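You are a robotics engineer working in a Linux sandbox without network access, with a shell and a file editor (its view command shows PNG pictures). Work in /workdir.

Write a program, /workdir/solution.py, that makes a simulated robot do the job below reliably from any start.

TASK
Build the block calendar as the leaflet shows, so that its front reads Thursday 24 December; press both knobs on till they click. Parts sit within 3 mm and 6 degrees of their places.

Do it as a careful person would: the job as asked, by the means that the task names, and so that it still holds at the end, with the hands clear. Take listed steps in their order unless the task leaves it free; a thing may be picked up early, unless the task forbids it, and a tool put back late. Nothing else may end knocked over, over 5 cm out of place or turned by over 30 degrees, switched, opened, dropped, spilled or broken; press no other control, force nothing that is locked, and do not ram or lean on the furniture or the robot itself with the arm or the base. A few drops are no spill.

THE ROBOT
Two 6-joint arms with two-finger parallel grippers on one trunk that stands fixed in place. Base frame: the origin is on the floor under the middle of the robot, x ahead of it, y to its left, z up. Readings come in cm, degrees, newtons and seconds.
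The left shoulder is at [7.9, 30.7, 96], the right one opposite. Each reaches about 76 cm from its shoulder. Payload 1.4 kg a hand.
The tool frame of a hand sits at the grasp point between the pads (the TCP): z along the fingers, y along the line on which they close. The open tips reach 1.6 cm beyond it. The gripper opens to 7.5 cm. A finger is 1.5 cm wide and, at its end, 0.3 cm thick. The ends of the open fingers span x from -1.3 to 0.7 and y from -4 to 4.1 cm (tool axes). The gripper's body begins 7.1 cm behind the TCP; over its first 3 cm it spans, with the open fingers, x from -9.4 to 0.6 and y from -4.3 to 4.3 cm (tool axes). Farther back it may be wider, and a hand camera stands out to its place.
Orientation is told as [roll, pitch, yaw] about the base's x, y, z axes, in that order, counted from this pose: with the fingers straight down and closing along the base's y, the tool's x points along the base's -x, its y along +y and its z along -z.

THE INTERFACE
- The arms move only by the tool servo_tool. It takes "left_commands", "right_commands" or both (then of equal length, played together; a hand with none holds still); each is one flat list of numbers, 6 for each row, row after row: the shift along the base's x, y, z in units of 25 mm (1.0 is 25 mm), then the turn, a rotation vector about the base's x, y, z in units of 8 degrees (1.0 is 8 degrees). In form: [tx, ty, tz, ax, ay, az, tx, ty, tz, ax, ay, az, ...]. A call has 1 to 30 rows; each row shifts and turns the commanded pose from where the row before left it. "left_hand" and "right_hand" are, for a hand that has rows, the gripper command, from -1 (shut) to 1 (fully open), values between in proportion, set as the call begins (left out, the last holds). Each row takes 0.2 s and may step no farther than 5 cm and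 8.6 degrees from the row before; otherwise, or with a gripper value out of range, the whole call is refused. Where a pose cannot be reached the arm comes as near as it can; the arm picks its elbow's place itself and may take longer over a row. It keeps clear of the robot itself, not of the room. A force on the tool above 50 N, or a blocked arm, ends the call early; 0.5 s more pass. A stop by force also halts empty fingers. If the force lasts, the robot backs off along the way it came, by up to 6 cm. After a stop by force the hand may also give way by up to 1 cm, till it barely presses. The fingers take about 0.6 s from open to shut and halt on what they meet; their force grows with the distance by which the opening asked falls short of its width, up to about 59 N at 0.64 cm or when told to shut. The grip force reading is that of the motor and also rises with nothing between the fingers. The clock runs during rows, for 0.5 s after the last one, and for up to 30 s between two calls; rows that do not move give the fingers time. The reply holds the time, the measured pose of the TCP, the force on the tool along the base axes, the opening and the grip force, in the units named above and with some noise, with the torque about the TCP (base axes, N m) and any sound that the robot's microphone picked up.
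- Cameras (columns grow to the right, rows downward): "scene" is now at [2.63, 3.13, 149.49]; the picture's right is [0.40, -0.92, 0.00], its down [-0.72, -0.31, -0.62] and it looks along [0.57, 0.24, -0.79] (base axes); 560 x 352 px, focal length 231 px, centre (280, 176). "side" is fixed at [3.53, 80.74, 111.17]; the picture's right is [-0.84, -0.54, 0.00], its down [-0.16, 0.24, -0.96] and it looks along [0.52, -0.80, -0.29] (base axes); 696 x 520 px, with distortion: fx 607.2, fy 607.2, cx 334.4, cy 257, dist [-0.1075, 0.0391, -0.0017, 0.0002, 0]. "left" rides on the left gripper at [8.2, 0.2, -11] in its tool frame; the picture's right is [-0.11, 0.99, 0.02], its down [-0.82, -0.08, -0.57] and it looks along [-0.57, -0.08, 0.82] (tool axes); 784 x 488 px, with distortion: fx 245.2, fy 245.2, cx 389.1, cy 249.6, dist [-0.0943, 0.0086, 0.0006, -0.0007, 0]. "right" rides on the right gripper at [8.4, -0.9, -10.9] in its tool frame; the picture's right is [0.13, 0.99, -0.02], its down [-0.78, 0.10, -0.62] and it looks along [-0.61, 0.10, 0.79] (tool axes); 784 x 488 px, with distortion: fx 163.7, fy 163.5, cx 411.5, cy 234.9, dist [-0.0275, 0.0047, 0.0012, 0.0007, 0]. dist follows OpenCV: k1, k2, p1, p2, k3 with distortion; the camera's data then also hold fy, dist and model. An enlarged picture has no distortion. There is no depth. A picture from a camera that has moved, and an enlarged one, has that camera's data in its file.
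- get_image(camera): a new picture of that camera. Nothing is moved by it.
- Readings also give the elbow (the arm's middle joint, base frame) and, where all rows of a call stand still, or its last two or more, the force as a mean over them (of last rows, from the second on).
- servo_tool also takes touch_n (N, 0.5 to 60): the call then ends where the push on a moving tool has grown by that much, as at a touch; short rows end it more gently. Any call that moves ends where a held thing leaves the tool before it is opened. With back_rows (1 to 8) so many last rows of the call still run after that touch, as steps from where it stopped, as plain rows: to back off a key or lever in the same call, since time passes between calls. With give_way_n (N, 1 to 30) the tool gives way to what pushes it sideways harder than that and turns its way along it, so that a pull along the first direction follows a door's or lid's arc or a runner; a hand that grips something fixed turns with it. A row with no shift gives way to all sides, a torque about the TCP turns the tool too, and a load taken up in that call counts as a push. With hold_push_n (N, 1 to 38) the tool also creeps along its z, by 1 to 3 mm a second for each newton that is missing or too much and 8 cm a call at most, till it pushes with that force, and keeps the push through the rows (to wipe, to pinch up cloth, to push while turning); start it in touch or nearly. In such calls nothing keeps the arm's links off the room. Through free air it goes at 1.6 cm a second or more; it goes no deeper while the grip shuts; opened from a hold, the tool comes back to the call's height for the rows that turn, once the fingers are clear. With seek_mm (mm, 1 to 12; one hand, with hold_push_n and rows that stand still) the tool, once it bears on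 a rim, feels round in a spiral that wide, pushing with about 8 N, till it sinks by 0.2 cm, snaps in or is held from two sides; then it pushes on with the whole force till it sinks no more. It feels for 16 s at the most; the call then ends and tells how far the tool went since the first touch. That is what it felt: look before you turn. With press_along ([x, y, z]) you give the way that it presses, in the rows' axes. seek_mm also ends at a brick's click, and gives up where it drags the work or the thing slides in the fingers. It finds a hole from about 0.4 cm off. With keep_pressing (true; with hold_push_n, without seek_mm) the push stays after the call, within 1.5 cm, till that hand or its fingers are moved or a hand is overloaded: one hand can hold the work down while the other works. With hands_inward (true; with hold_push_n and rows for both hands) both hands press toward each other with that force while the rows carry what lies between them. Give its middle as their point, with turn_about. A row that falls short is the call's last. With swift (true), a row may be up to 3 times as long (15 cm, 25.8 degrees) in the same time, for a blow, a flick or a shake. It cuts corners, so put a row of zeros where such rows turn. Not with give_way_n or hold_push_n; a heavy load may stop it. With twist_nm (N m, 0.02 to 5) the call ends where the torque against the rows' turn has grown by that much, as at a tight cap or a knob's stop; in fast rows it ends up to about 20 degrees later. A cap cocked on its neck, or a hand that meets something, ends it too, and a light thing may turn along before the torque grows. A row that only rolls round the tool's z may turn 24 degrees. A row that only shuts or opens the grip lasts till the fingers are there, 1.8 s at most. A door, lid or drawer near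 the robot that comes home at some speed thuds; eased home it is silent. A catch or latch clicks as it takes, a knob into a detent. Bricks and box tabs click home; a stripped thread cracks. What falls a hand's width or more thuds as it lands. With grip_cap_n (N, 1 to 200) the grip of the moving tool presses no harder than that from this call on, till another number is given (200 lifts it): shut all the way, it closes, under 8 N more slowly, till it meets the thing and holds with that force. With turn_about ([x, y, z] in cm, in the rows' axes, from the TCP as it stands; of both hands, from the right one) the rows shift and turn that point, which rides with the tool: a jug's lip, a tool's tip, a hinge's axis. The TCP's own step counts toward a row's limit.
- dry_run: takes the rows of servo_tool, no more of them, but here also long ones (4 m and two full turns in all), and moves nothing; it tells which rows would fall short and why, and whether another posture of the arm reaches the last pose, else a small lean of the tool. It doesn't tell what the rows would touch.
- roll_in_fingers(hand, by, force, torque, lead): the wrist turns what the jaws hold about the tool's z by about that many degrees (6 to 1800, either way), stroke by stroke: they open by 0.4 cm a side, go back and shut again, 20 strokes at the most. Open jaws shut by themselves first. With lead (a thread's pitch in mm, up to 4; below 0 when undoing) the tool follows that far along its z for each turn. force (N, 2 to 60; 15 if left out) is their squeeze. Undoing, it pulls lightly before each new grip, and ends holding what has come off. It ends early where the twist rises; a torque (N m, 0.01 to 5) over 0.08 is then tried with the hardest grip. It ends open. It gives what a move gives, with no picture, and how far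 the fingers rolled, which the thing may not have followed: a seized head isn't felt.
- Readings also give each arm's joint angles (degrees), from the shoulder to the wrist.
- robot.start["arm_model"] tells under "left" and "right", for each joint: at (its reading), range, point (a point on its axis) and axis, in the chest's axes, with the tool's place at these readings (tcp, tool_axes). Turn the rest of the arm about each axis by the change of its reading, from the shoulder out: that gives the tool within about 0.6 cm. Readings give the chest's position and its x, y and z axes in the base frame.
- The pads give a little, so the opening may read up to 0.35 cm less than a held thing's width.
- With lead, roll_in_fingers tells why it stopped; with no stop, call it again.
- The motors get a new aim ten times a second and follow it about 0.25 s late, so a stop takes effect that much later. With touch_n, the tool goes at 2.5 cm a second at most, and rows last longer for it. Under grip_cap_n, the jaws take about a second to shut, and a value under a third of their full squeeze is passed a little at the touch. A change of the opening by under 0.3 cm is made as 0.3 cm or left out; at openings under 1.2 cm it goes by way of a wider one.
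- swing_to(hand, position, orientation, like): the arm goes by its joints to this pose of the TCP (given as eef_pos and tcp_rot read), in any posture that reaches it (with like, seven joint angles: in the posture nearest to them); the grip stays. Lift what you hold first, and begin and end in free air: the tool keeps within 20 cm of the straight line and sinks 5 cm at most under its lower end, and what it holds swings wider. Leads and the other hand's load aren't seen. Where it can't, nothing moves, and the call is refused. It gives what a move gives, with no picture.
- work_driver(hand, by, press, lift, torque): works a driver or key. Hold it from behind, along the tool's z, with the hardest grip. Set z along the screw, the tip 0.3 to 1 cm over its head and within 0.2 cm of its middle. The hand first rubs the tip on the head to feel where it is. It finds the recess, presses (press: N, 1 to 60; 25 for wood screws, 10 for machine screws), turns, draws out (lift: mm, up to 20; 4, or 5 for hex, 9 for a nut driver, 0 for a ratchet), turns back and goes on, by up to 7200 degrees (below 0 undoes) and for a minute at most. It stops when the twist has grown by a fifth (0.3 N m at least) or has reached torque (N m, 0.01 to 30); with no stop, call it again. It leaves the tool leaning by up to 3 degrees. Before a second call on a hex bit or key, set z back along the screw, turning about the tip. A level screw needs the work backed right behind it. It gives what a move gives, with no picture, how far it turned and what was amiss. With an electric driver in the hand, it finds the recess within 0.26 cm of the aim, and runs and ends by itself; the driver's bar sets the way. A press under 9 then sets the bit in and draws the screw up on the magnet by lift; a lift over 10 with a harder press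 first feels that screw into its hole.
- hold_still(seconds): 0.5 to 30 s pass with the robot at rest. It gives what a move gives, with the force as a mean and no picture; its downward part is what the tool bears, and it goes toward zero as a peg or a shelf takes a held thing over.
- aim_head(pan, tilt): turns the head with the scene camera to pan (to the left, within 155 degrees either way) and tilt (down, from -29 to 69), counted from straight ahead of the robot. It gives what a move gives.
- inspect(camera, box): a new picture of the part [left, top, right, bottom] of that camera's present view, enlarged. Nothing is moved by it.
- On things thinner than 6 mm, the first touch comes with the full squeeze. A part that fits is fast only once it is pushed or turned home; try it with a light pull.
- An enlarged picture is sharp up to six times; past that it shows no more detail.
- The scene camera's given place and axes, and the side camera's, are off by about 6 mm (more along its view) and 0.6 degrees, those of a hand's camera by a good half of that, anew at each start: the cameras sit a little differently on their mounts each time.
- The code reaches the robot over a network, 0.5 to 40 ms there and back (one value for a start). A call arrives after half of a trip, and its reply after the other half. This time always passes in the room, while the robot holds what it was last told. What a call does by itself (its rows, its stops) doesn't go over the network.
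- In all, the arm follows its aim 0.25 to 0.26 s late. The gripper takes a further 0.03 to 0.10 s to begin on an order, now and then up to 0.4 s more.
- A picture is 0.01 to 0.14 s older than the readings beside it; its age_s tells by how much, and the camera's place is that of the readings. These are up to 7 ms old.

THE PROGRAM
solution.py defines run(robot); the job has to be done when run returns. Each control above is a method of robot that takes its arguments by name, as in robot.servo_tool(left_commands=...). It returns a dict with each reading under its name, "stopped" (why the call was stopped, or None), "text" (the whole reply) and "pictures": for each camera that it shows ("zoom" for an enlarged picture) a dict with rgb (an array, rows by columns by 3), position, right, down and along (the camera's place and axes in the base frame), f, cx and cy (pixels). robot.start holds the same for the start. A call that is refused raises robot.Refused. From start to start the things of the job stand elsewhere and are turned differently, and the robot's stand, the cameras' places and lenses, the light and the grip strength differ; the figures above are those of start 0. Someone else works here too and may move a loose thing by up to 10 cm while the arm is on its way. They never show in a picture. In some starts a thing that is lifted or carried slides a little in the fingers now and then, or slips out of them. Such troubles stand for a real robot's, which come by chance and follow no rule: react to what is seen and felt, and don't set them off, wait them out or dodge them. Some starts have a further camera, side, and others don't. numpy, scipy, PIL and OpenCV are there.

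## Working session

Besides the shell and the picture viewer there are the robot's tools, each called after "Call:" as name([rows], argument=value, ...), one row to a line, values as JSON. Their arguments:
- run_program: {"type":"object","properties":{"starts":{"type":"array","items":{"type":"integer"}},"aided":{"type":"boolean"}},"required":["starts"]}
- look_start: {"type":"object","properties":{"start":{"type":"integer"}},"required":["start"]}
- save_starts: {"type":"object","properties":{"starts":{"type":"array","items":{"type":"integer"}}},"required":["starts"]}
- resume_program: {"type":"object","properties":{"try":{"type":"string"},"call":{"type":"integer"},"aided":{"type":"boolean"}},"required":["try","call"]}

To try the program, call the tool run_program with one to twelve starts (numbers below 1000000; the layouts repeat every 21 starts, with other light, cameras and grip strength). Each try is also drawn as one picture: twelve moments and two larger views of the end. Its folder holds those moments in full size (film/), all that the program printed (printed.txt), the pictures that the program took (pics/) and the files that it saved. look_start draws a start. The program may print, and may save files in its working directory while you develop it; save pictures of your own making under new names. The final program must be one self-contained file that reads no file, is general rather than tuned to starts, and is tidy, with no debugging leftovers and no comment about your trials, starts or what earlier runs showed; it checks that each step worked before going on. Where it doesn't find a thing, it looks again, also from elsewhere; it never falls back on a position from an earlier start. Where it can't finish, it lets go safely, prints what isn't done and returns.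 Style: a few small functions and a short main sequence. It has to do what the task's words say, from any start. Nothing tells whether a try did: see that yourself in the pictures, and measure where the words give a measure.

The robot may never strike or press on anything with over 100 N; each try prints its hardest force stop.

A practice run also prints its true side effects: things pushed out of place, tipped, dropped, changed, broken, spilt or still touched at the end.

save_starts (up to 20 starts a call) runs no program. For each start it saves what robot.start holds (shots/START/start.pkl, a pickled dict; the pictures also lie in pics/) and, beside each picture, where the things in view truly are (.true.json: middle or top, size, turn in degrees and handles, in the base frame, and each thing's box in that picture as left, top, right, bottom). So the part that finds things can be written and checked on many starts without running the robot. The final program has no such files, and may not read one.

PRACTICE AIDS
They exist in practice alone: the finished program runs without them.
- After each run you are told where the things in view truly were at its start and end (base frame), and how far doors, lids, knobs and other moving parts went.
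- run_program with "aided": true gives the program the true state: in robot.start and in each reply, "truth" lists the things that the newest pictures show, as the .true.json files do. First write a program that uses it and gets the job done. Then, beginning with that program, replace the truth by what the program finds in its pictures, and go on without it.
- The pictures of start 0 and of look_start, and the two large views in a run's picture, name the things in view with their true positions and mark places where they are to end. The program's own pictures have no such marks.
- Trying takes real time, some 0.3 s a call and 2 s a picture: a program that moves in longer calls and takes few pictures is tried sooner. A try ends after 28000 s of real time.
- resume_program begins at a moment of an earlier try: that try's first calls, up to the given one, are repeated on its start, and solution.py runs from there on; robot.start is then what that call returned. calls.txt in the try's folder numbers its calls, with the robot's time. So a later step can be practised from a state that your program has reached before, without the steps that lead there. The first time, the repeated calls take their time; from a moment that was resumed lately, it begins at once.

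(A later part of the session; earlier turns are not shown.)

```bash
cd /workdir && cat src/c_shapes.py src/d_parts.py src/e_fit.py; cat exp/dev.py build.py
```

```text
# ---------------------------------------------------------------- shapes

class Solid:
    """The convex hull of some points."""

    def __init__(self, corners):
        self.corners = np.asarray(corners, float)
        planes = np.unique(ConvexHull(self.corners).equations.round(6), axis=0)
        self.normals, self.offsets = planes[:, :3], planes[:, 3]

    def distance(self, points):
        return (points @ self.normals.T + self.offsets).max(-1)

    def hides(self, points, eye, margin):
        """Whether the solid, grown by the margin, lies between each point and the eye."""
        start = points @ self.normals.T + self.offsets - margin
        rate = (eye - points) @ self.normals.T + 1e-12
        enter = np.where(rate < 0, -start / rate, 0).max(-1)
        leave = np.where(rate > 0, -start / rate, 1).min(-1)
        return enter < leave

    def outline(self, eye, count=60):
        """Points of the silhouette, and its direction there."""
        rays = self.corners - eye
        sight = unit(rays.mean(0))
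        across = unit(np.cross(sight, (0.1, 0.2, 1)))
        flat = rays @ np.stack([across, np.cross(sight, across)], 1) / (rays @ sight)[:, None]
        loop = ConvexHull(flat).vertices
        loop = np.append(loop, loop[0])
        way = np.append(0, np.cumsum(norm(np.diff(flat[loop], axis=0))))
        at = (np.arange(count) + 0.5) / count * way[-1]
        step = np.searchsorted(way, at) - 1
        a, b = self.corners[loop[step]], self.corners[loop[step + 1]]
        return a + ((at - way[step]) / np.diff(way)[step])[:, None] * (b - a), unit(b - a)


def box(x, y, z):
    """Each side is a range, or a length that lies evenly about zero."""
    return Solid(list(itertools.product(*[(-s / 2, s / 2) if np.isscalar(s) else s for s in (x, y, z)])))


def circle(count):
    turns = np.arange(count) * 2 * np.pi / count
    return np.stack([np.cos(turns), np.sin(turns), 0 * turns], -1)


def turned(*profile):
    """A solid of revolution about z, from radii and heights."""
    return Solid(np.concatenate([radius * circle(36) + height * Z for radius, height in profile]))


def dotted(a, b, spacing):
    count = max(int(norm(b - a) / spacing), 1)
    return a + (np.arange(count)[:, None] + 0.5) / count * (b - a)


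class Shape:
    """A part at its nominal size: the room that it takes and the edges that a camera sees of it."""

    def __init__(self, boxes=(), bevel=0.0, rounded=()):
        self.bevel, self.rounded = bevel, rounded
        self.solids = [*boxes, *rounded]
        self.corners = np.concatenate([solid.corners for solid in self.solids])
        self.size = np.ptp(self.corners, axis=0)
        self.spacing = 0.1 + self.size.max() / 70
        self.edges = np.concatenate([np.zeros((0, 4, 3))] + [self.box_edges(solid) for solid in boxes])
        self.marks, self.lettering = np.zeros((0, 3, 3)), None

    def distance(self, points):
        return np.min([solid.distance(points) for solid in self.solids], axis=0)

    def box_edges(self, solid):
        """Points on the box's free edges, each with the edge's direction and its two faces' normals."""
        found = []
        for a, b in itertools.combinations(solid.corners, 2):
            if np.count_nonzero(a - b) == 1:
                first, second = np.diag(np.sign(a - solid.corners.mean(0)))[a == b]
                points = dotted(a, b, self.spacing)
                beside = [self.distance(points + side * (first - second)) for side in (-0.02, 0.02)]
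                found += [(p, unit(b - a), first, second) for p in points[np.min(beside, axis=0) > 0]]
        return np.array(found)

    def mark(self, points, tangents, normal):
        """Adds a line on a face."""
        self.marks = np.concatenate([self.marks, np.stack(np.broadcast_arrays(points, tangents, normal), 1)])

    def hole(self, middle, radius, normal):
        self.mark(middle + radius * circle(16), np.cross(Z, circle(16)), normal)

    def pocket(self, middle, length, width):
        corners = middle + np.array([(-1, -1, 0), (1, -1, 0), (1, 1, 0), (-1, 1, 0)]) * (length / 2, width / 2, 0)
        for a, b in zip(corners, np.roll(corners, 1, 0)):
            self.mark(dotted(a, b, self.spacing), unit(b - a), Z)

    def lines(self, eye):
        """What faces the eye: points, their lines' directions and their weights."""
        points, tangents, first, second = np.swapaxes(self.edges, 0, 1)
        sight = unit(eye - points)
        facing = np.stack([dot(sight, first), dot(sight, second)])
        crease = facing.min(0) > 0
        out = unit(np.cross(tangents, sight))
        out = np.where(crease[:, None], unit(first + second), out * np.sign(dot(out, first + second))[:, None])
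        shown = (facing.max(0) > 0) & ~(crease & (facing.min(0) < 0.04)) & ~self.hides(points, eye, -0.01)
        points = points + self.bevel * (out - first - second)
        sets = [(points[shown], tangents[shown], np.where(crease[shown], 0.5, 1.0))]
        points, tangents, normals = np.swapaxes(self.marks, 0, 1)
        shown = (dot(unit(eye - points), normals) > 0.3) & ~self.hides(points, eye, -0.01)
        sets.append((points[shown], tangents[shown], np.full(shown.sum(), 0.4)))
        for solid in self.rounded:
            points, tangents = solid.outline(eye)
            shown = ~self.hides(points, eye, -0.02)
            sets.append((points[shown], tangents[shown], np.full(shown.sum(), 0.8)))
        return [np.concatenate(column) for column in zip(*sets)]

    def hides(self, points, eye, margin):
        return np.any([solid.hides(points, eye, margin) for solid in self.solids], axis=0)


# ---------------------------------------------------------------- the kit, at its nominal size
# A part's axes are those of the finished calendar: x to the reader's right, y to the back, z up.

POST_X, ROW_Y = 5.43, 1.41
UPRIGHT, FACE_DOWN, UPSIDE_DOWN, FACE_UP = ROLLS = pose(turn=np.outer(range(4), X) * np.pi / 2)
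ON_END = pose(turn=np.outer((-1, 1), Y) * np.pi / 2)
SIDES = np.concatenate([ROLLS, ON_END])


def spins(count):
    return pose(turn=np.outer(range(count), Z) * 2 * np.pi / count)


def plinth_shape():
    shape = Shape([box(14.04, (-1.24, 4.06), 2.58), box(14.04, (-4.06, -1.24), (-1.29, -0.52))])
    shape.pocket((-POST_X, ROW_Y, 1.29), 1.28, 3.26)
    shape.pocket((POST_X, ROW_Y, 1.29), 1.28, 3.26)
    shape.pocket((0, ROW_Y, 1.29), 8.93, 4.68)
    shape.pocket((0, -2.73, -0.52), 8.82, 2.22)
    return shape


def post_shape():
    pin = turned((0.4, 1.2), (0.4, 3.82), (0.24, 3.98))
    return Shape([box(1.4, 4.2, (-2.55, 1.76)), box(1, 3, (-3.96, -2.55))], 0.11, [pin])


def rail_shape():
    ridges = [box(8.4, (y - 0.155, y + 0.155), (0.465, 0.725)) for y in (-1.28, 1.28)]
    shape = Shape([box(13.64, 4.2, (-0.725, 0.465)), *ridges])
    for x in (-POST_X, POST_X):
        shape.hole((x, 0, 0.465), 0.48, Z)
        shape.hole((x, 0, -0.725), 0.48, -Z)
    return shape


def knob_shape():
    shape = Shape(rounded=[turned((0.71, -1.04), (0.85, -0.58), (0.82, 0.45), (0.49, 0.88), (0.01, 1.06))])
    shape.hole((0, 0, -1.04), 0.45, -Z)
    return shape


def holder_shape():
    shape = Shape([box(11.1, 5.3, 2.06)])
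    for x in (-2.78, 2.78):
        shape.pocket((x, 0, 1.03), 1.28, 3.26)
    return shape


# The print on the faces as bitmaps: 16 rows of 16 for a figure, 8 rows of 96 for a word.
GLYPHS = {
    "0": "018007e00e700e700e701e781e781e781e781e781e780e700e700e7007e00000",
    "1": "008003c00fc00bc003c003c003c003c003c003c003c003c003c003c007e00ff0",
    "2": "01000fe00870087000780070007000e000e001c0030006000c001ff81ff80000",
    "3": "00000fe008f008700070007000e003c001f0007000780038107818701fe00000",
    "4": "0070007000f001f001f00370067004700c7018701ff81ff81ff8007000700070",
    "5": "0fe00ff00ff008000800080008000fe00070007800380038187818701fe00780",
    "6": "00c003f006300e100e001e001fc01ff01c701c781c381e380e380e7007e00000",
    "7": "08001ff81ff0183010300060006000c000c001c0018003800300070006000000",
    "8": "000007e00e700e701e780e700e7007e00e701e701c381c381c380e700ff00000",
    "DECEMBER":
        "0000000000000000000000001fe1ee1fc7f9e0f3d8fd1fc00e39c0380700f1f39c701c700e39c4700720b973dc721c70"
        "0e39cc7007309e738e721fc00e39c13827088c718e709ce01fe1ee0fc7d9c0f3fc7b9e38000000000000000000000000",
    "FRIDAY":
        "006f83cc01e1e400783e1c00001c11e3c1c1c780781e1800001c01e1c1c1c1c09c0f3000001c41e3c1c1c1c19e07e000"
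        "001f41ff01c1c1c3cf03c000001c01e781c1c1c20703c000001c01e1c1c1c3840383c000003c00e0e3c3dc0c02c1c000",
    "NOVEMBER":
        "0000000000000000000000001e0c773e1ffcf03ffc7f1fe00789c38e11847878c6380e300dc9c1c621c85cb8cc380e30"
        "0cf9c1c741f84f38e73f0ee00439c383c1824638c3300e700e107f0183fc6219f63f0f38000000000000000000000000",
    "OCTOBER":
        "0000000000000000000000000f3c1c37ff8e387bc7fc7fc01c0e781038bc1c71c70078e01c0e700038381e7f879078e0"
        "1c0e700038381e79e7907f801c0e7810383c1c70e70079c00f1c1c30780e3879e7fe78f0000000000000000000000000",
    "SATURDAY":
        "0000000000000000000000000cc0e13f9e19e61fe01c1c30180170181c18c30e383e0e201f0138181c18c30e1c270740"
        "03c238181c18ee0e1c7f838010641c180c10c70e1883838018cc0e3c07f1e39e7181c380000000000000000000000000",
    "SEPTEMBER":
        "0000000000000000000000000f9fe7e7fefe381cfe3f8fe0189c273c62e03c3ce7384e701f1e873860e43e5cfe390e70"
        "03dc87e060e4379ce3390fe010dc270060e1331ce3b84e701f1fe700f0ff303cfe3fce38000000000000000000000000",
    "SUNDAY":
        "00fe3e0ef819f3000e07838001821c0c3e1870f01f03830003c01c0c3f1870703781c60001fc1c0427d870782380fc00"
        "003f1c0421f870787fc0780000071c0c20f8707081e0700003060e18203870e180e0700001f803e07800f301c1818c00",
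    "THURSDAY":
        "0000000000000000000000001dedc3de1dee0ec7b00e1e301185c38e08e398071c160e2001c1e78e08e71f870e2707c0"
        "01c1c38e08ee03e70c6f838001c1c38e18e710671c41c38003c1e7c7e0f3bf8ff881ebc0000000000000000000000000",
}
FACES = np.array([(X, Z), (X, Y), (-X, Z), (X, -Y), (Y, Z), (-Y, Z)])       # the right and the up of each face's print

Lettering = collections.namedtuple("Lettering", "points normals turns inks")


def lettered(size, ink, words):
    """A block with light (1) or dark (-1) print on its front, top, back, bottom, right and left."""
    shape, words = Shape([box(*size)], 0.105), words.split()
    rows, columns, height, width = (16, 16, 3.2, 3.2) if words[0].isdigit() else (8, 96, 1.2, 7.6)
    v, u = np.meshgrid(height * (0.5 - (np.arange(rows) + 0.5) / rows),
                       width * ((np.arange(columns) + 0.5) / columns - 0.5), indexing="ij")
    normals = np.cross(FACES[:len(words), 0], FACES[:len(words), 1])
    points = np.stack([u, v], -1) @ FACES[:len(words), None] + normals[:, None, None] * size / 2
    bits = np.unpackbits(np.frombuffer(bytes.fromhex("".join(GLYPHS[word] for word in words)), np.uint8))
    turns = np.array([T for T in (spins(4)[:, None] @ SIDES).reshape(-1, 4, 4) if np.allclose(abs(T[:3, :3]) @ size, size)])
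    inks = ink * np.float32(bits)[KDTree(points.reshape(-1, 3)).query(apply(inv(turns)[:, None, None], points))[1]]
    shape.lettering = Lettering(points, normals, turns, ndimage.gaussian_filter(inks, (0, 0, 0.6, 0.8)))
    return shape


@dataclasses.dataclass
class Kind:
    name: str
    shape: Shape
    colour: tuple               # how much redder, bluer and brighter than the table it is, as logarithms
    grips: list                 # the line on which the fingers close, the point between them, the width, the risk
    depth: float                # how far beyond the TCP that point is held
    rests: np.ndarray           # how it may be put on the table
    homes: tuple = ()           # its places on the plinth
    entry: float = 0.0          # how far above its place it meets the parts that guide it
    symmetry: int = 1           # how many turns about z look the same
    leans: tuple = ()           # turns out of a rest (axis times degrees) from which it drops back into it
    home_lean: float = 0.0      # a forward lean at its place that keeps the rear finger off the cubes


def kit():
    """The kinds of parts in the leaflet's order."""
    middle = np.zeros(3)
    cube = dict(grips=[(axis, middle, 4.2, 0) for axis in (Y, X, Z)], depth=2.1, rests=SIDES,
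                leans=[degrees * axis for axis in (X, Y) for degrees in (15, 27)])
    bar = dict(grips=[(axis, x * X, 2.0, abs(x) / 5) for axis in (Y, Z) for x in (0, -2.8, 2.8)], depth=1.85,
               rests=ROLLS, leans=[28 * X], entry=0.3)
    post = [(Y, 0.6 * Z, 4.2, 0), (X, 0.6 * Z, 1.4, 0)] + [(axis, 3.1 * Z, 0.8, 1.5) for axis in circle(12)[:6]]
    knob = [(Y, middle, 1.67, 0), (Z, middle, 2.1, 0)]
    knob += [(unit(2 * Y + Z), -0.1 * Z, 2.03, 5), (unit(Y + 2 * Z), -0.1 * Z, 2.25, 5)]
    return [
        Kind("plinth", plinth_shape(), (0.27, -0.17, -0.9),
             [(Y, (x, ROW_Y, 0.6), 5.3, abs(x) / 5) for x in (0, -3, 3)], 1.0, ROLLS[:1]),
        Kind("post", post_shape(), (0.2, -0.31, -0.4), post, 1.0, np.array([UPRIGHT, *ON_END]),
             [(-POST_X, ROW_Y, 3.84), (POST_X, ROW_Y, 3.84)], entry=1.4, symmetry=2),
        Kind("red cube", lettered((4.2, 4.2, 4.2), 1, "2 0 7 1 8 6"), (0.95, 0.14, -1.1),
             homes=[(-2.17, ROW_Y, 3.1)], entry=0.3, **cube),
        Kind("green cube", lettered((4.2, 4.2, 4.2), 1, "4 3 1 0 2 5"), (-0.5, -0.2, -0.6),
             homes=[(2.17, ROW_Y, 3.1)], entry=4.2, **cube),
        Kind("weekday bar", lettered((8.44, 2, 2), -1, "THURSDAY FRIDAY SATURDAY SUNDAY"), (0, 0, -0.1),
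             homes=[(0, -2.72, 0.2)], home_lean=12, **bar),
        Kind("rail", rail_shape(), (0.3, -0.15, -0.9), [(Y, (x, 0, 0.08), 4.2, abs(x) / 5) for x in (0, -5, 5)],
             1.25, ROLLS, [(0, ROW_Y, 6.32)], entry=2.2, symmetry=2),
        Kind("knob", knob_shape(), (0.9, 0.14, -1.1), knob, 1.2, np.array([UPRIGHT, *ON_END, FACE_UP, FACE_DOWN]),
             [(-POST_X, ROW_Y, 7.83), (POST_X, ROW_Y, 7.83)], entry=1.0, symmetry=24, leans=[8 * Y, 15 * Y]),
        Kind("month bar", lettered((8.44, 2, 2), 1, "DECEMBER SEPTEMBER OCTOBER NOVEMBER"), (-0.2, 0.33, -0.7),
             homes=[(0, ROW_Y, 7.79)], **bar),
    ]


def holder():
    """It lies among the parts, but does not belong to the calendar."""
    return Kind("post holder", holder_shape(), (-0.24, 0.02, -0.2), [], 0, ROLLS)


# ---------------------------------------------------------------- the hand, in tool axes

# Sections of a finger from its tip back: z, the x of its slanted edge, its thickness.
FINGER = [(1.6, -0.46, 0.29), (0.26, -1.62, 0.52), (-1.2, -2.9, 0.79), (-3, -4.8, 1.5), (-4.3, -6.6, 2.0),
          (-5.4, -9.4, 2.45), (-6.7, -9.4, 2.45)]


def finger(sections, side, opening, count=2):
    return [(x, side * (opening / 2 + y), z)
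            for z, back, thick in sections for x in np.linspace(back, 0.65, count) for y in (0, thick)]


def hand_solids(opening):
    """The two fingertips, then the rest of the hand."""
    fingers = [Solid(finger(sections, side, opening)) for sections in (FINGER[:3], FINGER[2:]) for side in (-1, 1)]
< truncated lines 289-294 >
...balls = [(*point, 0) for side in (-1, 1) for point in finger(FINGER, side, opening, 3)]
    balls += [(x, y, -7.4, 1.3) for x in (-7.6, -4, -0.5) for y in (-3, 0, 3)]
    balls += [(-4.4, 0, -11, 4), (-4.4, 0, -16.6, 6.5), (1.5, 0, -12, 0.8), (5, 0, -12, 0.8), (8.4, 0, -11.6, 2)]
    return np.array(balls)[:, :3], np.array(balls)[:, 3]


# ---------------------------------------------------------------- fitting a shape to a picture

DIRECTIONS = 12


def camera_pose(picture):
    axes = np.stack([picture[key] for key in ("right", "down", "along")], 1)
    return pose(picture["position"], Rotation.from_matrix(axes).as_rotvec())


def sample(image, pixels):
    """The image at pixel places of any array shape."""
    flat = np.float32(pixels).reshape(len(pixels), -1, 2)
    values = cv2.remap(image, flat, None, cv2.INTER_LINEAR, borderMode=cv2.BORDER_REPLICATE)
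    return values.reshape(pixels.shape[:-1] + image.shape[2:])


class View:
    """An enlarged picture, which has no distortion, with its edges."""

    def __init__(self, picture):
        self.rgb, self.f = picture["rgb"], picture["f"]
        self.centre = np.array([picture["cx"], picture["cy"]]) - 0.5
        self.size = np.array(self.rgb.shape[1::-1])
        self.smooth = cv2.GaussianBlur(np.float32(self.rgb), (0, 0), 0.8)

    def pixels(self, points):
        return self.f * points[..., :2] / np.maximum(points[..., 2:], 0.1) + self.centre

    def shows(self, points, border=4):
        pixels = self.pixels(points)
        return ((pixels > border) & (pixels < self.size - 1 - border)).all(-1)

    def edge_distance(self):
        """For each direction, how many pixels away the nearest edge across that direction is."""
        image = cv2.GaussianBlur(np.sqrt(self.smooth + 10), (0, 0), 1.0)
        dx, dy = (np.int16(100 * cv2.Sobel(image, cv2.CV_32F, *order)) for order in ((1, 0), (0, 1)))
        strength = np.hypot(dx, dy)
        grain = float(np.median(strength[::4, ::4].max(-1)))
        rows, columns = np.nonzero(cv2.Canny(dx, dy, max(2 * grain, 30), max(3 * grain, 50), L2gradient=True))
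        at = rows, columns, strength[rows, columns].argmax(-1)
        direction = np.arctan2(dy[at], dx[at]) / np.pi
        maps = []
        for k in range(DIRECTIONS):
            near = np.abs((direction - k / DIRECTIONS + 0.5) % 1 - 0.5) < 1.1 / DIRECTIONS
            blank = np.ones(self.rgb.shape[:2], np.uint8)
            blank[rows[near], columns[near]] = 0
            maps.append(cv2.distanceTransform(blank, cv2.DIST_L2, 3))
        return np.array(maps)


class Outline:
    """The lines of a shape that a view should show, at pose T in the camera's axes and in the shape's units."""

    def __init__(self, view, shape, T, hidden):
        self.view, self.T = view, T
        lines = shape.lines(inv(T)[:3, 3])
        points = apply(T, lines[0])
        shown = view.shows(points) & ~hidden(points)
        self.share = shown.mean()
        self.points, self.tangents, self.weights = (column[shown] for column in lines)
        self.votes = self.weights / np.sqrt((np.abs(self.tangents @ self.tangents.T) > 0.9) @ self.weights + 5)
        self.few = np.random.default_rng(0).permutation(len(self.points))[:140]

    def project(self, T):
        """Pixel places, the directions across the lines, and how the places move with the pose."""
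        points = apply(T, self.points)
        pixels = self.view.pixels(points)
        along = unit(self.view.pixels(apply(T, self.points + 0.01 * self.tangents)) - pixels)
        rates = (self.view.pixels(apply(moved(T, 1e-4 * np.eye(6)), self.points)) - pixels) / 1e-4
        return pixels, along[:, ::-1] * (1, -1), rates

    def misfit(self, pixels, reach):
        """How far a few of the points, at these pixel places, are from edges of their direction (0 to 1)."""
        ends = self.view.pixels(apply(self.T, np.stack([self.points, self.points + 0.01 * self.tangents])[:, self.few]))
        layer = np.round(-np.arctan2(*(ends[1] - ends[0]).T) / np.pi * DIRECTIONS).astype(int) % DIRECTIONS
        at = np.clip(pixels + 0.5, 0, self.view.size - 1).astype(np.int32)
        away = self.view.edge_distance[layer, at[..., 1], at[..., 0]]
        return np.minimum(away / reach, 1) @ self.votes[self.few] / self.votes[self.few].sum()

    def search(self, spread, count):
        """Poses within the spread (a covariance) at which the lines lie near edges of their direction."""
        chance = np.random.default_rng(0)
        pixels, _, rates = self.project(self.T)
        root = np.linalg.cholesky(spread).T
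        rates = np.float32(root @ rates[:, self.few].reshape(6, -1))
        sizes, axes = np.linalg.eigh(rates @ rates.T / len(self.few))
        sizes = np.sqrt(np.maximum(sizes, 1e-6))
        steps = np.vstack([np.zeros(6), 1.3 * chance.normal(size=(3000, 6))])
        for reach in np.geomspace(max(sizes.max() / 3, 3), 2.5, 2 + int(np.log2(1 + sizes.max() / 4))):
            cost = self.misfit(pixels[self.few] + (steps @ rates).reshape(len(steps), -1, 2), reach)
            ranked, best = steps[np.argsort(cost + 0.002 * dot(steps, steps))[:600]], []
            while len(ranked) and len(best) < 24:
                best.append(ranked[0])
                ranked = ranked[norm((ranked - ranked[0]) @ axes * sizes) > 0.6 * reach]
            stray = chance.normal(size=(70, len(best), 6)) * np.minimum(0.35 * reach / sizes, 0.7) @ axes.T
            steps = np.vstack([best, (best + stray).reshape(-1, 6)])
        return moved(self.T, np.array(best[:count]) @ root)

    def offsets(self, pixels, across, reach):
        """How far across each line the best edge lies, and how clear it is (0 to 1)."""
        steps = np.arange(-reach - 1.5, reach + 1.6, 0.5)
        along = across[:, ::-1] * (1, -1)
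        line = pixels[:, None] + steps[:, None] * across[:, None]
        colours = np.mean([sample(self.view.smooth, line + k * along[:, None]) for k in (-3, -1.5, 0, 1.5, 3)], 0)
        slope = norm(colours[:, 2:] - colours[:, :-2]) / np.sqrt(colours.mean((1, 2)) + 10)[:, None]
        before, here, after = slope[:, :-2], slope[:, 1:-1], slope[:, 2:]
        peaks = np.where((here >= before) & (here > after), here, 0)
        best = np.arange(len(pixels)), (np.sqrt(peaks) * np.exp(-(steps[2:-2] / reach) ** 2)).argmax(1)
        bend = np.minimum(before[best] - 2 * here[best] + after[best], -1e-6)
        fraction = np.clip((before[best] - after[best]) / (2 * bend), -0.5, 0.5)
        return steps[2:-2][best[1]] + 0.5 * fraction, np.clip((peaks[best] - 0.08) / 0.25, 0, 1)

    def refine(self, T, prior, spread, reaches):
        """Draws the pose onto the edges. Gives it with the edges' information on it, their pull and the match."""
        stiffness = inv(spread)
        for reach in reaches:
            pixels, across, rates = self.project(T)
            offsets, clear = self.offsets(pixels, across, reach)
            rates, step = dot(rates, across).T, np.zeros(6)
            for _ in range(3):
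                weights = 0.3 * self.weights ** 2 * clear / (1 + ((offsets - rates @ step) / (0.4 * reach)) ** 2) ** 2
                information = rates.T @ (weights[:, None] * rates)
                step = np.linalg.solve(information + stiffness, rates.T @ (weights * offsets) + stiffness @ gap(T, prior))
            T = moved(T, step)
        left = offsets - rates @ step
        hits = np.minimum(2 * clear, 1) * np.exp(-(left / 1.5) ** 2)
        return Fit(np.average(hits, weights=self.votes), T, information, rates.T @ (weights * left), self.share)


Fit = collections.namedtuple("Fit", "match T information pull share")


def fit_shape(view, shape, prior, spread, hidden):
    """The best pose of the shape near the prior one, or None if too little of it is in view."""
    outline = Outline(view, shape, prior, hidden)
    if len(outline.points) < 15:
        return None
    fits = [outline.refine(prior, prior, spread, (5, 3, 2.5))]
    if fits[0].match < 0.85:
        fits += [outline.refine(T, prior, spread, (5, 3, 2.5)) for T in outline.search(spread, 4)]
    best = max(fits, key=lambda fit: fit.match)
    outline = Outline(view, shape, best.T, hidden)
    return outline.refine(best.T, prior, spread, (4, 3, 2, 2)) if len(outline.points) >= 15 else None


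def read_print(view, lettering, T, hidden):
    """How well the faces in view agree with the print, for each turn that leaves the block's outline as it is."""
    scores = np.zeros(len(lettering.turns))
    for points, normal, inks in zip(lettering.points, lettering.normals, np.swapaxes(lettering.inks, 0, 1)):
        facing = dot(unit(inv(T)[:3, 3] - points.mean((0, 1))), normal)
        if facing > 0.2:
            points = apply(T, points)
            shown = view.shows(points) & ~hidden(points.reshape(-1, 3)).reshape(points.shape[:2])
            if shown.mean() > 0.3:
                seen = ndimage.gaussian_filter(np.log(sample(view.smooth, view.pixels(points)).min(-1) + 30), (0.6, 0.8))
                agreement = np.corrcoef(seen[shown], inks[:, shown] + 1e-6 * seen[shown])[0, 1:]
                scores += shown.mean() * min(2 * facing, 1) * np.nan_to_num(agreement)
    return scores
# ---- development hooks
import time, pickle, traceback
np.seterr(invalid='ignore'); np.set_printoptions(precision=2, suppress=True, linewidth=200)
DBG = dict(n=0, img=None, t0=time.time())
def _flush():
    if DBG['img'] is not None: cv2.imwrite(f"v{DBG['n']:04d}.jpg", DBG['img'], [cv2.IMWRITE_JPEG_QUALITY, 88]); DBG['img'] = None
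_snap = Bench.snap
def snap(self, eye, *a, **k):
    _flush(); v = _snap(self, eye, *a, **k); DBG['n'] = self.robot.calls
    DBG['img'] = (255*(v.rgb[..., ::-1]/255)**.75).astype(np.uint8); return v
Bench.snap = snap
_fit = fit_shape
def fit_shape(view, shape, prior, spread, hidden):
    f = _fit(view, shape, prior, spread, hidden); DBG['fit'] = f, prior, hidden; return f
def _dots(view, shape, T, hidden, col):
    o = Outline(view, shape, T, hidden)
    for u in view.pixels(apply(T, o.points)): cv2.circle(DBG['img'], tuple(int(round(a*8)) for a in u), 5, col, -1, cv2.LINE_AA, 3)
_measure = Bench.measure
def measure(self, eye, view, part):
    prior, rates = self.sighting(eye, part); P = self.belief.spread.copy()
    r = _measure(self, eye, view, part); f, prior, hidden = DBG['fit']
    if f is not None:
        b = Belief(); b.spread = P; chi = b.weigh(rates, *weigh_fit(f, prior, view, part.shape))[2]; g = gap(prior, f.T)
        if DBG['img'] is not None:
            _dots(view, part.shape, f.T, hidden, (0, 255, 0) if r else (0, 0, 255))
            if not r: _dots(view, part.shape, prior, hidden, (255, 0, 0))
        print(f"      v{DBG['n']} {eye.name[0]} {part.kind.name:11s} {r} m{f.match:.2f} sh{f.share:.2f} chi{chi:.0f}", g[:3], np.degrees(g[3:]).round(1))
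    return r
Bench.measure = measure
class Counted:
    def __init__(self, robot): self.r = robot; self.calls = 0; self.start = robot.start; self.Refused = robot.Refused
    def __getattr__(self, name):
        def call(**k):
            self.calls += 1; r = getattr(self.r, name)(**k)
            if r.get('stopped') or 'heard' in r['text']: print('  !!', self.calls, name, r.get('stopped'), [l for l in r['text'].split('\n') if not l.startswith(('left', 'right', 'chest', 'head', 'time'))])
            return r
        return call
def _wrap(name):
    f = globals().get(name)
    if f is None: return
    def g(bench, *a, **k):
        t = time.time(); tag = [x.kind.name if isinstance(x, Part) else x.name for x in a if isinstance(x, (Part, Arm, Kind))]
        if not name.startswith('plan'): print(f"> {name} {tag} call {bench.robot.calls} t={t-DBG['t0']:.0f}")
        r = f(bench, *a, **k)
        if name.startswith('plan'):
            part = a[0] if a else bench.plinth
            if r is None or r.arm is None: print(f"> {name} {tag} -> {r and 'stay'}")
            else: print(f"> {name} {tag} {time.time()-t:.1f}s at", part.pose[:3, 3], 'up', part.pose[2, :3], r.arm.name, 'q', np.degrees(r.arm.chain.inverse(part.pose @ r.grip)[0]).round(), 'tilt', np.degrees(np.arccos(-(part.pose @ r.grip)[2, 2])).round(),
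                        *(('home',) if r.release is None else ('to', r.release[:2, 3], 'up', r.release[2, :3], 'yaw', np.degrees(np.arctan2(r.rest[1, 0], r.rest[0, 0])).round(), 'tilt', np.degrees(np.arccos(-(r.release @ r.grip)[2, 2])).round())))
        return r
    globals()[name] = g
for _n in 'plan_part plan_plinth pick put_down seat survey drag peer free_hands'.split(): _wrap(_n)
_in_place = in_place
def in_place(bench, part):
    r = _in_place(bench, part)
    if part in bench.built() and part.home:
        miss = gap(nearest_side(part, home_pose(bench, part.home), part.pose), part.pose); R = bench.plinth.pose[:3, :3]
        print('   in place?', r, part.kind.name, miss[:3] @ R, np.degrees(miss[3:] @ R).round(1))
    return r
_offset = offset
def offset(bench, part, T):
    r = _offset(bench, part, T); print('    offset', round(r, 2), gap(part.pose, T)[:3]); return r
_recognise = recognise
def recognise(bench, eye, part, points, *a):
    r = _recognise(bench, eye, part, points, *a)
    print('    recognise', eye.name[0], part.kind.name, len(points), *((part.pose[:3, 3], 'up', part.pose[2, :3]) if r else ('NOT FOUND',))); return r
_lower = Arm.lower
def lower(self, T):
    c = self.robot.calls; h = _lower(self, T); print(f'   lower {h:.2f} in {self.robot.calls-c} calls', gap(T, self.pose)[:2]); return h
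Arm.lower = lower
_run = run
def run(robot):
    import sys
    out = sys.stdout; sys.stdout = open('log.txt', 'w', buffering=1)
    try: _run(Counted(robot))
    except Exception: traceback.print_exc(file=sys.stdout); print('CRASH')
    _flush(); print(f"real time {time.time()-DBG['t0']:.0f}"); sys.stdout = out
    print(' | '.join(f'{n}x {l}' for l, n in collections.Counter(l.strip().replace('Setback: ', '')[:70] for l in open('log.txt') if not l.startswith(('>', '  '))).items())[-600:])
_send = Arm.send
def send(self, aims, **o):
    try: _send(self, aims, **o)
    finally:
        with open('moves.txt', 'a') as f: print(self.robot.calls, self.name[0], len(aims), 'p', self.pose[:3, 3], 'F', self.force.round(1), 'lead', np.degrees(aims[-1]-self.q).round(1), 'w', self.opening, file=f)
Arm.send = send
_let_go = let_go
def let_go(bench, arm, *a):
    print('   in hand', (inv(arm.pose) @ arm.held.pose)[:3, 3], 'low', round(bench.corners(arm.held)[:, 2].min()-bench.table, 2)); _let_go(bench, arm, *a)
_plan_drag = plan_drag
def plan_drag(bench, part):
    r = _plan_drag(bench, part); print('   drag', part.pose[:2, 3], r[0].name, 'by', r[2][:2, 3], 'tool z', r[1][:3, 2], 'y', r[1][:3, 1]); return r
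import sys,glob
files=sorted(glob.glob('src/*.py'))+['exp/'+a+'.py' for a in sys.argv[1:]]
open('solution.py','w').write('\n\n\n'.join(open(f).read().strip('\n') for f in files)+'\n')
compile(open('solution.py').read(),'solution.py','exec')
```

```bash
cd /workdir && ls runs | tail -8; for s in 16 19 1; do echo == $s; grep -n "seat\|plan_part" runs/028_start$s/log.txt | grep -A2 weekday | head -8; done; awk '/plan_part \[.weekday/{c++} c>=1' runs/028_start19/log.txt | awk '/> seat/{s=1} s' | grep -v "^      v" | head -30
```

```text
027_start3
027_start6
028_start1
028_start12
028_start16
028_start19
028_start3
028_start6
== 16
375:> plan_part ['weekday bar'] 1.5s at [ 48.21 -40.97  75.09] up [-0.  0.  1.] right q [-19.  55.  73.  52.  90.  45.] tilt 0.0 to [ 43.8 -31.4] up [0. 0. 1.] yaw 90.0 tilt 0.0
387:> plan_part ['weekday bar'] 0.5s at [ 43.8  -31.38  75.09] up [-0.  0.  1.] right q [ -9.  39. 103.  38.  90.  81.] tilt 0.0 home
393:> seat ['right'] call 605 t=547
444:> plan_part ['rail'] 0.6s at [ 59.82 -23.1   74.78] up [ 0. -0.  1.] right q [-2. 75. 39. 64. 75. 97.] tilt 15.0 to [ 36.6 -22.6] up [0. 0. 1.] yaw -150.0 tilt 15.0
== 19
263:> plan_part ['weekday bar'] 0.4s at [41.24 -0.64 74.38] up [0. 0. 1.] left q [ 45.  64.  57.  59.  90. -45.] tilt 0.0 home
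269:> seat ['left'] call 396 t=360
320:> plan_part ['rail'] -> None
== 1
283:> plan_part ['weekday bar'] -> None
302:> plan_part ['weekday bar'] 0.5s at [ 52.06 -13.35  74.87] up [ 0. -0.  1.] right q [ 15.  57.  68.  54.  90. 105.] tilt 0.0 home
308:> seat ['right'] call 482 t=438
366:> plan_part ['rail'] 0.5s at [65.07 -5.03 74.48] up [-0. -0.  1.] left q [ 26.  69.  57.  11.  73. -18.] tilt 45.0 to [43.4  3.8] up [0. 0. 1.] yaw 180.0 tilt 45.0
> seat ['left'] call 396 t=360
    offset 0.15 [-0.11  0.06 -9.3 ]
    offset 0.26 [ 0.12 -0.23 -0.02]
    offset 0.25 [ 0.12 -0.22 -0.91]
    offset 0.04 [-0.03 -0.03 -0.01]
   lower 0.22 in 4 calls [ 0.14 -0.24]
   in hand [0.1  0.   1.69] low 0.68
   in place? True weekday bar [ 0.14 -0.06  0.19] [ 0.9 -2.4 -0.1]
> free_hands [] call 413 t=381
> survey [] call 416 t=383
> plan_part ['rail'] -> None
> drag ['rail'] call 432 t=393
   drag [ 67.89 -11.21] right by [-9.98 -0.68] tool z [ 0.56  0.32 -0.77] y [-0.66 -0.38 -0.64]
   lower -0.84 in 7 calls [ 0.17 -0.13]
> survey [] call 448 t=414
    recognise s rail 6 [ 58.67 -12.2   74.1 ] up [-0. -0.  1.]
> plan_part ['rail'] 0.5s at [ 58.67 -12.2   74.1 ] up [-0. -0.  1.] left q [ 32.  70.  55.  15.  68. -24.] tilt 45.0 to [46.2 12.6] up [0. 0. 1.] yaw 150.0 tilt 45.0
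> pick ['rail'] call 472 t=428
> put_down ['left'] call 488 t=445
   lower -0.07 in 5 calls [ 0.59 -0.27]
   in hand [-2.86 -0.01  4.78] low -0.04
> plan_part ['rail'] 0.6s at [46.87 12.4  74.09] up [ 0. -0.  1.] left q [24. 54. 78. 41. 89. -6.] tilt 7.0 home
> pick ['rail'] call 501 t=460
> seat ['left'] call 513 t=471
    offset 0.48 [ 0.39 -0.05 -2.46]
    offset 0.13 [-0.06 -0.08  0.17]
    offset 0.13 [-0.07 -0.08 -0.72]
    offset 0.19 [ 0.14 -0.1   0.25]
    offset 0.06 [-0.01  0.05  0.06]
   lower 0.02 in 9 calls [ 0.05 -0.03]
```

```bash
cd /workdir && awk '$1>=396 && $1<=413' runs/028_start19/moves.txt; sed -n 269,305p runs/028_start19/log.txt; echo; awk '$1>=605 && $1<=625' runs/028_start16/moves.txt;  sed -n 393,430p runs/028_start16/log.txt
```

```text
397 l 10 p [29.51  1.75 87.37] F [ 0.4 -1.1 -0.6] lead [ 0.2 -0.6  0.8 -0.6  0.2  0.2] w 1.76
399 l 16 p [29.33  2.09 78.1 ] F [-0.8  0.9  1.2] lead [ 0.   1.  -0.  -0.5 -0.4 -0.1] w 1.76
402 l 2 p [29.53  1.7  77.19] F [-0.3  2.3  1.6] lead [ 0.2  0.8 -0.4 -0.2  0.5  0.4] w 1.76
403 l 1 p [29.39  2.02 77.28] F [ 0.1  0.9 -1.6] lead [ 0.1 -0.2  0.3 -0.2  0.4  0.2] w 1.76
404 l 1 p [29.45  1.83 77.22] F [-1.3  1.6 -0.3] lead [ 0.2 -0.   0.4 -0.6  0.3  0.2] w 1.76
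406 l 1 p [29.58  1.61 76.88] F [-0.5  2.6  3.4] lead [0.1 1.  0.3 0.1 0.2 0.2] w 1.76
407 l 1 p [29.61  1.65 76.87] F [-1.1  1.3  3.8] lead [-0.   1.4  0.2  0.  -0.3 -0.1] w 1.76
408 l 1 p [29.59  1.61 76.86] F [-0.7  1.1  5.3] lead [ 0.   1.7  0.4 -0.8 -0.3  0.1] w 1.76
409 l 1 p [29.59  1.59 76.91] F [-1.1  2.2  1.4] lead [-0.   0.   0.1 -0.1 -0.  -0. ] w 1.76
410 l 2 p [29.63  1.58 76.91] F [0.3 0.2 0.1] lead [-0.   0.1 -0.2  0.4 -0.1 -0. ] w 2.27
411 l 6 p [29.27  1.4  78.68] F [ 0.2  0.5 -1. ] lead [ 0.2 -1.  -0.5  1.   0.1  0.4] w 2.27
412 l 4 p [29.26  1.46 82.22] F [ 0.  -0.4 -1.4] lead [-0.  -0.6 -0.7  0.6  0.  -0.1] w 2.27
> seat ['left'] call 396 t=360
      v398 l plinth      True m0.96 sh0.44 chi0 [-0.06  0.03  0.05] [-0.2 -0.2  0.2]
      v398 l weekday bar True m0.97 sh0.62 chi0 [ 0.   -0.02  0.01] [-0.6  0.2  0.1]
      v398 l post        True m0.94 sh1.00 chi0 [ 0.    0.03 -0.01] [0.1 0.1 0.2]
      v398 l post        True m0.97 sh0.38 chi0 [-0.01 -0.01  0.01] [-0.5  0.2  0.2]
      v398 l red cube    True m0.88 sh0.53 chi0 [-0.02  0.02 -0.01] [-0.6 -0.2  0.3]
      v398 l green cube  True m0.98 sh0.31 chi0 [-0.04  0.01  0.  ] [-0.3 -0.4 -0.1]
    offset 0.15 [-0.11  0.06 -9.3 ]
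      v400 l plinth      True m0.95 sh0.33 chi0 [-0.   -0.07  0.02] [-0.1 -0.1  0. ]
      v400 l weekday bar True m0.98 sh0.62 chi0 [-0.02 -0.04  0.09] [-1.2 -0.1 -0.3]
      v400 l post        True m0.90 sh0.90 chi0 [0.   0.02 0.  ] [ 0.1  0.1 -0.1]
      v400 l post        False m0.98 sh0.13 chi0 [ 0.   -0.01 -0.  ] [-0.4  0.3  0.1]
      v400 l red cube    True m0.88 sh0.61 chi0 [-0.02  0.03 -0.02] [-1.  -0.3  0.3]
      v400 l green cube  True m0.96 sh0.42 chi0 [0.01 0.01 0.05] [-0.5 -0.6  0.4]
    offset 0.26 [ 0.12 -0.23 -0.02]
      v401 l plinth      True m0.95 sh0.31 chi0 [ 0.01 -0.02  0.02] [-0.1 -0.  -0. ]
      v401 l weekday bar True m0.99 sh0.62 chi0 [-0.01 -0.03  0.07] [-0.8 -0.1 -0.3]
      v401 l post        True m0.90 sh0.90 chi0 [-0.    0.02 -0.  ] [ 0.1  0.1 -0.1]
      v401 l post        False m0.98 sh0.13 chi0 [ 0.01 -0.01 -0.01] [-0.4  0.3  0.1]
      v401 l red cube    True m0.88 sh0.61 chi0 [-0.02  0.03 -0.02] [-0.9 -0.2  0.3]
      v401 l green cube  True m0.96 sh0.41 chi0 [0.01 0.01 0.04] [-0.3 -0.5  0.2]
    offset 0.25 [ 0.12 -0.22 -0.91]
      v405 l plinth      True m0.87 sh0.36 chi0 [-0.05  0.01  0.04] [-0.  -0.1  0. ]
      v405 l weekday bar True m0.97 sh0.62 chi0 [-0.01 -0.02  0.06] [-0.5 -0.1 -0.2]
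      v405 l post        True m0.90 sh0.90 chi0 [-0.01  0.03 -0.01] [ 0.2  0.1 -0.1]
      v405 l post        False m0.98 sh0.13 chi0 [ 0.   -0.   -0.01] [-0.2  0.3  0. ]
      v405 l red cube    True m0.89 sh0.62 chi0 [-0.02  0.04 -0.03] [-0.7 -0.1  0.4]
      v405 l green cube  True m0.90 sh0.34 chi0 [-0.03 -0.01 -0.05] [-1.4 -0.6  0.5]
    offset 0.04 [-0.03 -0.03 -0.01]
   lower 0.22 in 4 calls [ 0.14 -0.24]
   in hand [0.1  0.   1.69] low 0.68
      v413 l plinth      True m0.93 sh0.54 chi1 [-0.    0.05 -0.01] [-0.2 -0.3  0.4]
      v413 l weekday bar True m0.93 sh0.81 chi1 [-0.02  0.28 -0.13] [-2.1  1.1  0.5]
      v413 l post        True m0.93 sh1.00 chi0 [ 0.01  0.04 -0.06] [-0.   0.   0.3]
      v413 l post        True m0.95 sh0.25 chi0 [ 0.01  0.02 -0.02] [-0.2  0.4  0.1]
      v413 l red cube    True m0.87 sh0.68 chi1 [ 0.04  0.03 -0.07] [-0.7 -0.4  0.7]
      v413 l green cube  True m0.94 sh0.38 chi0 [ 0.05  0.   -0.03] [-0.1 -0.3 -0.4]

606 r 27 p [30.83 -1.37 89.15] F [-2.3 -2.6 -0.3] lead [ 0.5  1.2 -0.7 -0.3  0.6  0.1] w 1.94
608 r 17 p [31.11 -0.71 79.08] F [ 0.9 -0.5  0.6] lead [ 0.1  0.6  1.1 -0.5  0.4 -0.1] w 1.94
609 r 1 p [30.88 -1.26 78.81] F [ 2.4  3.5 -0.6] lead [ 0.  -0.7 -0.1  0.3  0.2 -0.3] w 1.94
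610 r 1 p [31.05 -0.82 79.08] F [-2.2 -5.1  0.2] lead [ 0.1 -0.3 -0.1  0.4  0.   0. ] w 1.94
613 r 2 p [31.1  -0.92 78.1 ] F [0.7 0.7 1. ] lead [ 0.2  0.7  0.6 -0.2 -0.4  0.2] w 1.94
614 r 1 p [30.97 -1.   78.16] F [ 1.4  1.7 -0.3] lead [ 0.1 -0.3  0.2  0.4 -0.2 -0.2] w 1.94
616 r 1 p [31.01 -1.   77.89] F [-2.3 -2.1  1.5] lead [ 0.1  1.1 -0.  -0.4 -0.1 -0.3] w 1.94
617 r 1 p [31.12 -0.83 77.7 ] F [-0.8 -3.4  2.1] lead [ 0.1  1.3 -0.3  0.1 -0.1  0.1] w 1.94
618 r 1 p [31.08 -0.86 77.73] F [-2.4 -3.   2.4] lead [ 0.1  1.2 -0.  -0.1  0.  -0.1] w 1.94
619 r 1 p [31.12 -0.8  77.7 ] F [ 0.  -0.4  4.1] lead [-0.2  1.5  0.8 -0.9 -0.6 -0. ] w 1.94
620 r 1 p [31.19 -0.81 77.82] F [1.3 1.9 1. ] lead [ 0.1  0.1  0.1 -0.2 -0.1 -0.1] w 1.94
621 r 2 p [31.14 -0.85 77.81] F [-2.1 -2.6  1. ] lead [-0.  -0.1  0.1 -0.2  0.  -0. ] w 2.45
622 r 5 p [30.76 -0.62 79.43] F [ 1.6  0.7 -1.7] lead [ 0.2 -1.3 -0.5  0.7  0.   0.4] w 2.45
623 r 4 p [30.68 -0.77 82.89] F [ 0.1 -1.4 -2. ] lead [-0.1 -0.5 -1.1  0.8  0.  -0.1] w 2.45
> seat ['right'] call 605 t=547
      v607 r plinth      True m0.95 sh0.43 chi0 [-0.09  0.03  0.05] [-0.1 -0.1 -0.1]
      v607 r weekday bar True m0.91 sh0.68 chi0 [-0.    0.   -0.02] [0.  0.1 0.2]
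      v607 r post        True m0.98 sh0.26 chi0 [ 0.02 -0.01 -0.  ] [-0.2 -0.2  0. ]
      v607 r post        True m0.94 sh1.00 chi0 [ 0.    0.05 -0.06] [ 0.1 -0.1 -0.1]
      v607 r red cube    True m0.99 sh0.29 chi0 [-0.01  0.02 -0.01] [-0.5 -0.2  0.1]
      v607 r green cube  True m0.97 sh0.51 chi0 [-0.01  0.02 -0.02] [-0.1 -0.6  0. ]
    offset 0.45 [  0.24   0.36 -10.11]
      v611 r plinth      True m0.86 sh0.40 chi1 [ 0.11  0.07 -0.02] [ 0.  -0.   0.1]
      v611 r weekday bar True m0.95 sh0.67 chi0 [ 0.01 -0.02  0.02] [-0.4  0.   0. ]
      v611 r post        False m0.98 sh0.11 chi0 [ 0.01  0.04 -0.01] [-0.3 -0.3 -0.5]
      v611 r post        True m0.87 sh0.92 chi1 [ 0.02  0.1  -0.11] [0.3 0.2 0.1]
      v611 r red cube    True m0.91 sh0.32 chi0 [ 0.02 -0.02 -0.03] [-2.   0.8 -0.9]
      v611 r green cube  True m0.95 sh0.65 chi0 [ 0.03  0.04 -0.08] [-0.1 -0.5 -0.2]
    offset 0.17 [-0.14 -0.08  0.04]
      v612 r plinth      True m0.86 sh0.39 chi6 [-0.   -0.14 -0.12] [ 0.  -0.1 -0. ]
      v612 r weekday bar True m0.93 sh0.68 chi0 [ 0.   -0.01  0.01] [-0.2 -0.   0.1]
      v612 r post        False m0.98 sh0.11 chi0 [ 0.03 -0.04  0.02] [-0.5 -0.1  0.1]
      v612 r post        True m0.86 sh0.92 chi0 [ 0.03 -0.01 -0.04] [0.2 0.2 0.1]
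      v612 r red cube    True m0.86 sh0.42 chi0 [ 0.04 -0.03 -0.01] [-0.2  0.3  0.3]
      v612 r green cube  True m0.95 sh0.65 chi0 [ 0.02 -0.03 -0.03] [-0.  -0.3 -0.2]
    offset 0.33 [-0.25 -0.2  -0.89]
      v615 r plinth      True m0.87 sh0.35 chi0 [-0.    0.04  0.04] [-0.1 -0.1 -0. ]
      v615 r weekday bar True m0.93 sh0.66 chi0 [ 0.01 -0.    0.01] [-0.1  0.2  0. ]
      v615 r post        False m0.98 sh0.10 chi0 [ 0.02 -0.    0.01] [-0.3 -0.2 -0.1]
      v615 r post        True m0.87 sh0.91 chi0 [ 0.02  0.02 -0.02] [0.1 0.2 0.1]
      v615 r red cube    True m0.92 sh0.39 chi0 [ 0.06 -0.01 -0.06] [ 0.3 -0.9 -0.1]
      v615 r green cube  True m0.95 sh0.64 chi0 [ 0.02  0.   -0.04] [-0.2 -0.2 -0.1]
    offset 0.07 [ 0.03  0.04 -0.02]
   lower 0.17 in 5 calls [0.21 0.18]
   in hand [ 0.1 -0.   1.8] low 0.74
      v624 r plinth      True m0.90 sh0.53 chi1 [-0.06 -0.02 -0.08] [-0.1 -0.  -0.2]
      v624 r weekday bar True m0.88 sh0.90 chi1 [-0.08  0.27 -0.04] [-2.8 -0.4  0.4]
      v624 r post        True m0.99 sh0.21 chi0 [-0.   -0.01 -0.  ] [-0.6 -0.2 -0.2]
      v624 r post        True m0.91 sh1.00 chi0 [ 0.    0.03 -0.06] [-0.   0.1  0.1]
      v624 r red cube    True m0.95 sh0.45 chi0 [ 0.01  0.01 -0.07] [ 0.4 -0.7  0.1]
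      v624 r green cube  True m0.93 sh0.66 chi0 [-0.01  0.02 -0.02] [-0.2 -0.2  0.2]
   in place? True weekday bar [-0.13  0.    0.19] [-0.1  2.6  0. ]
```

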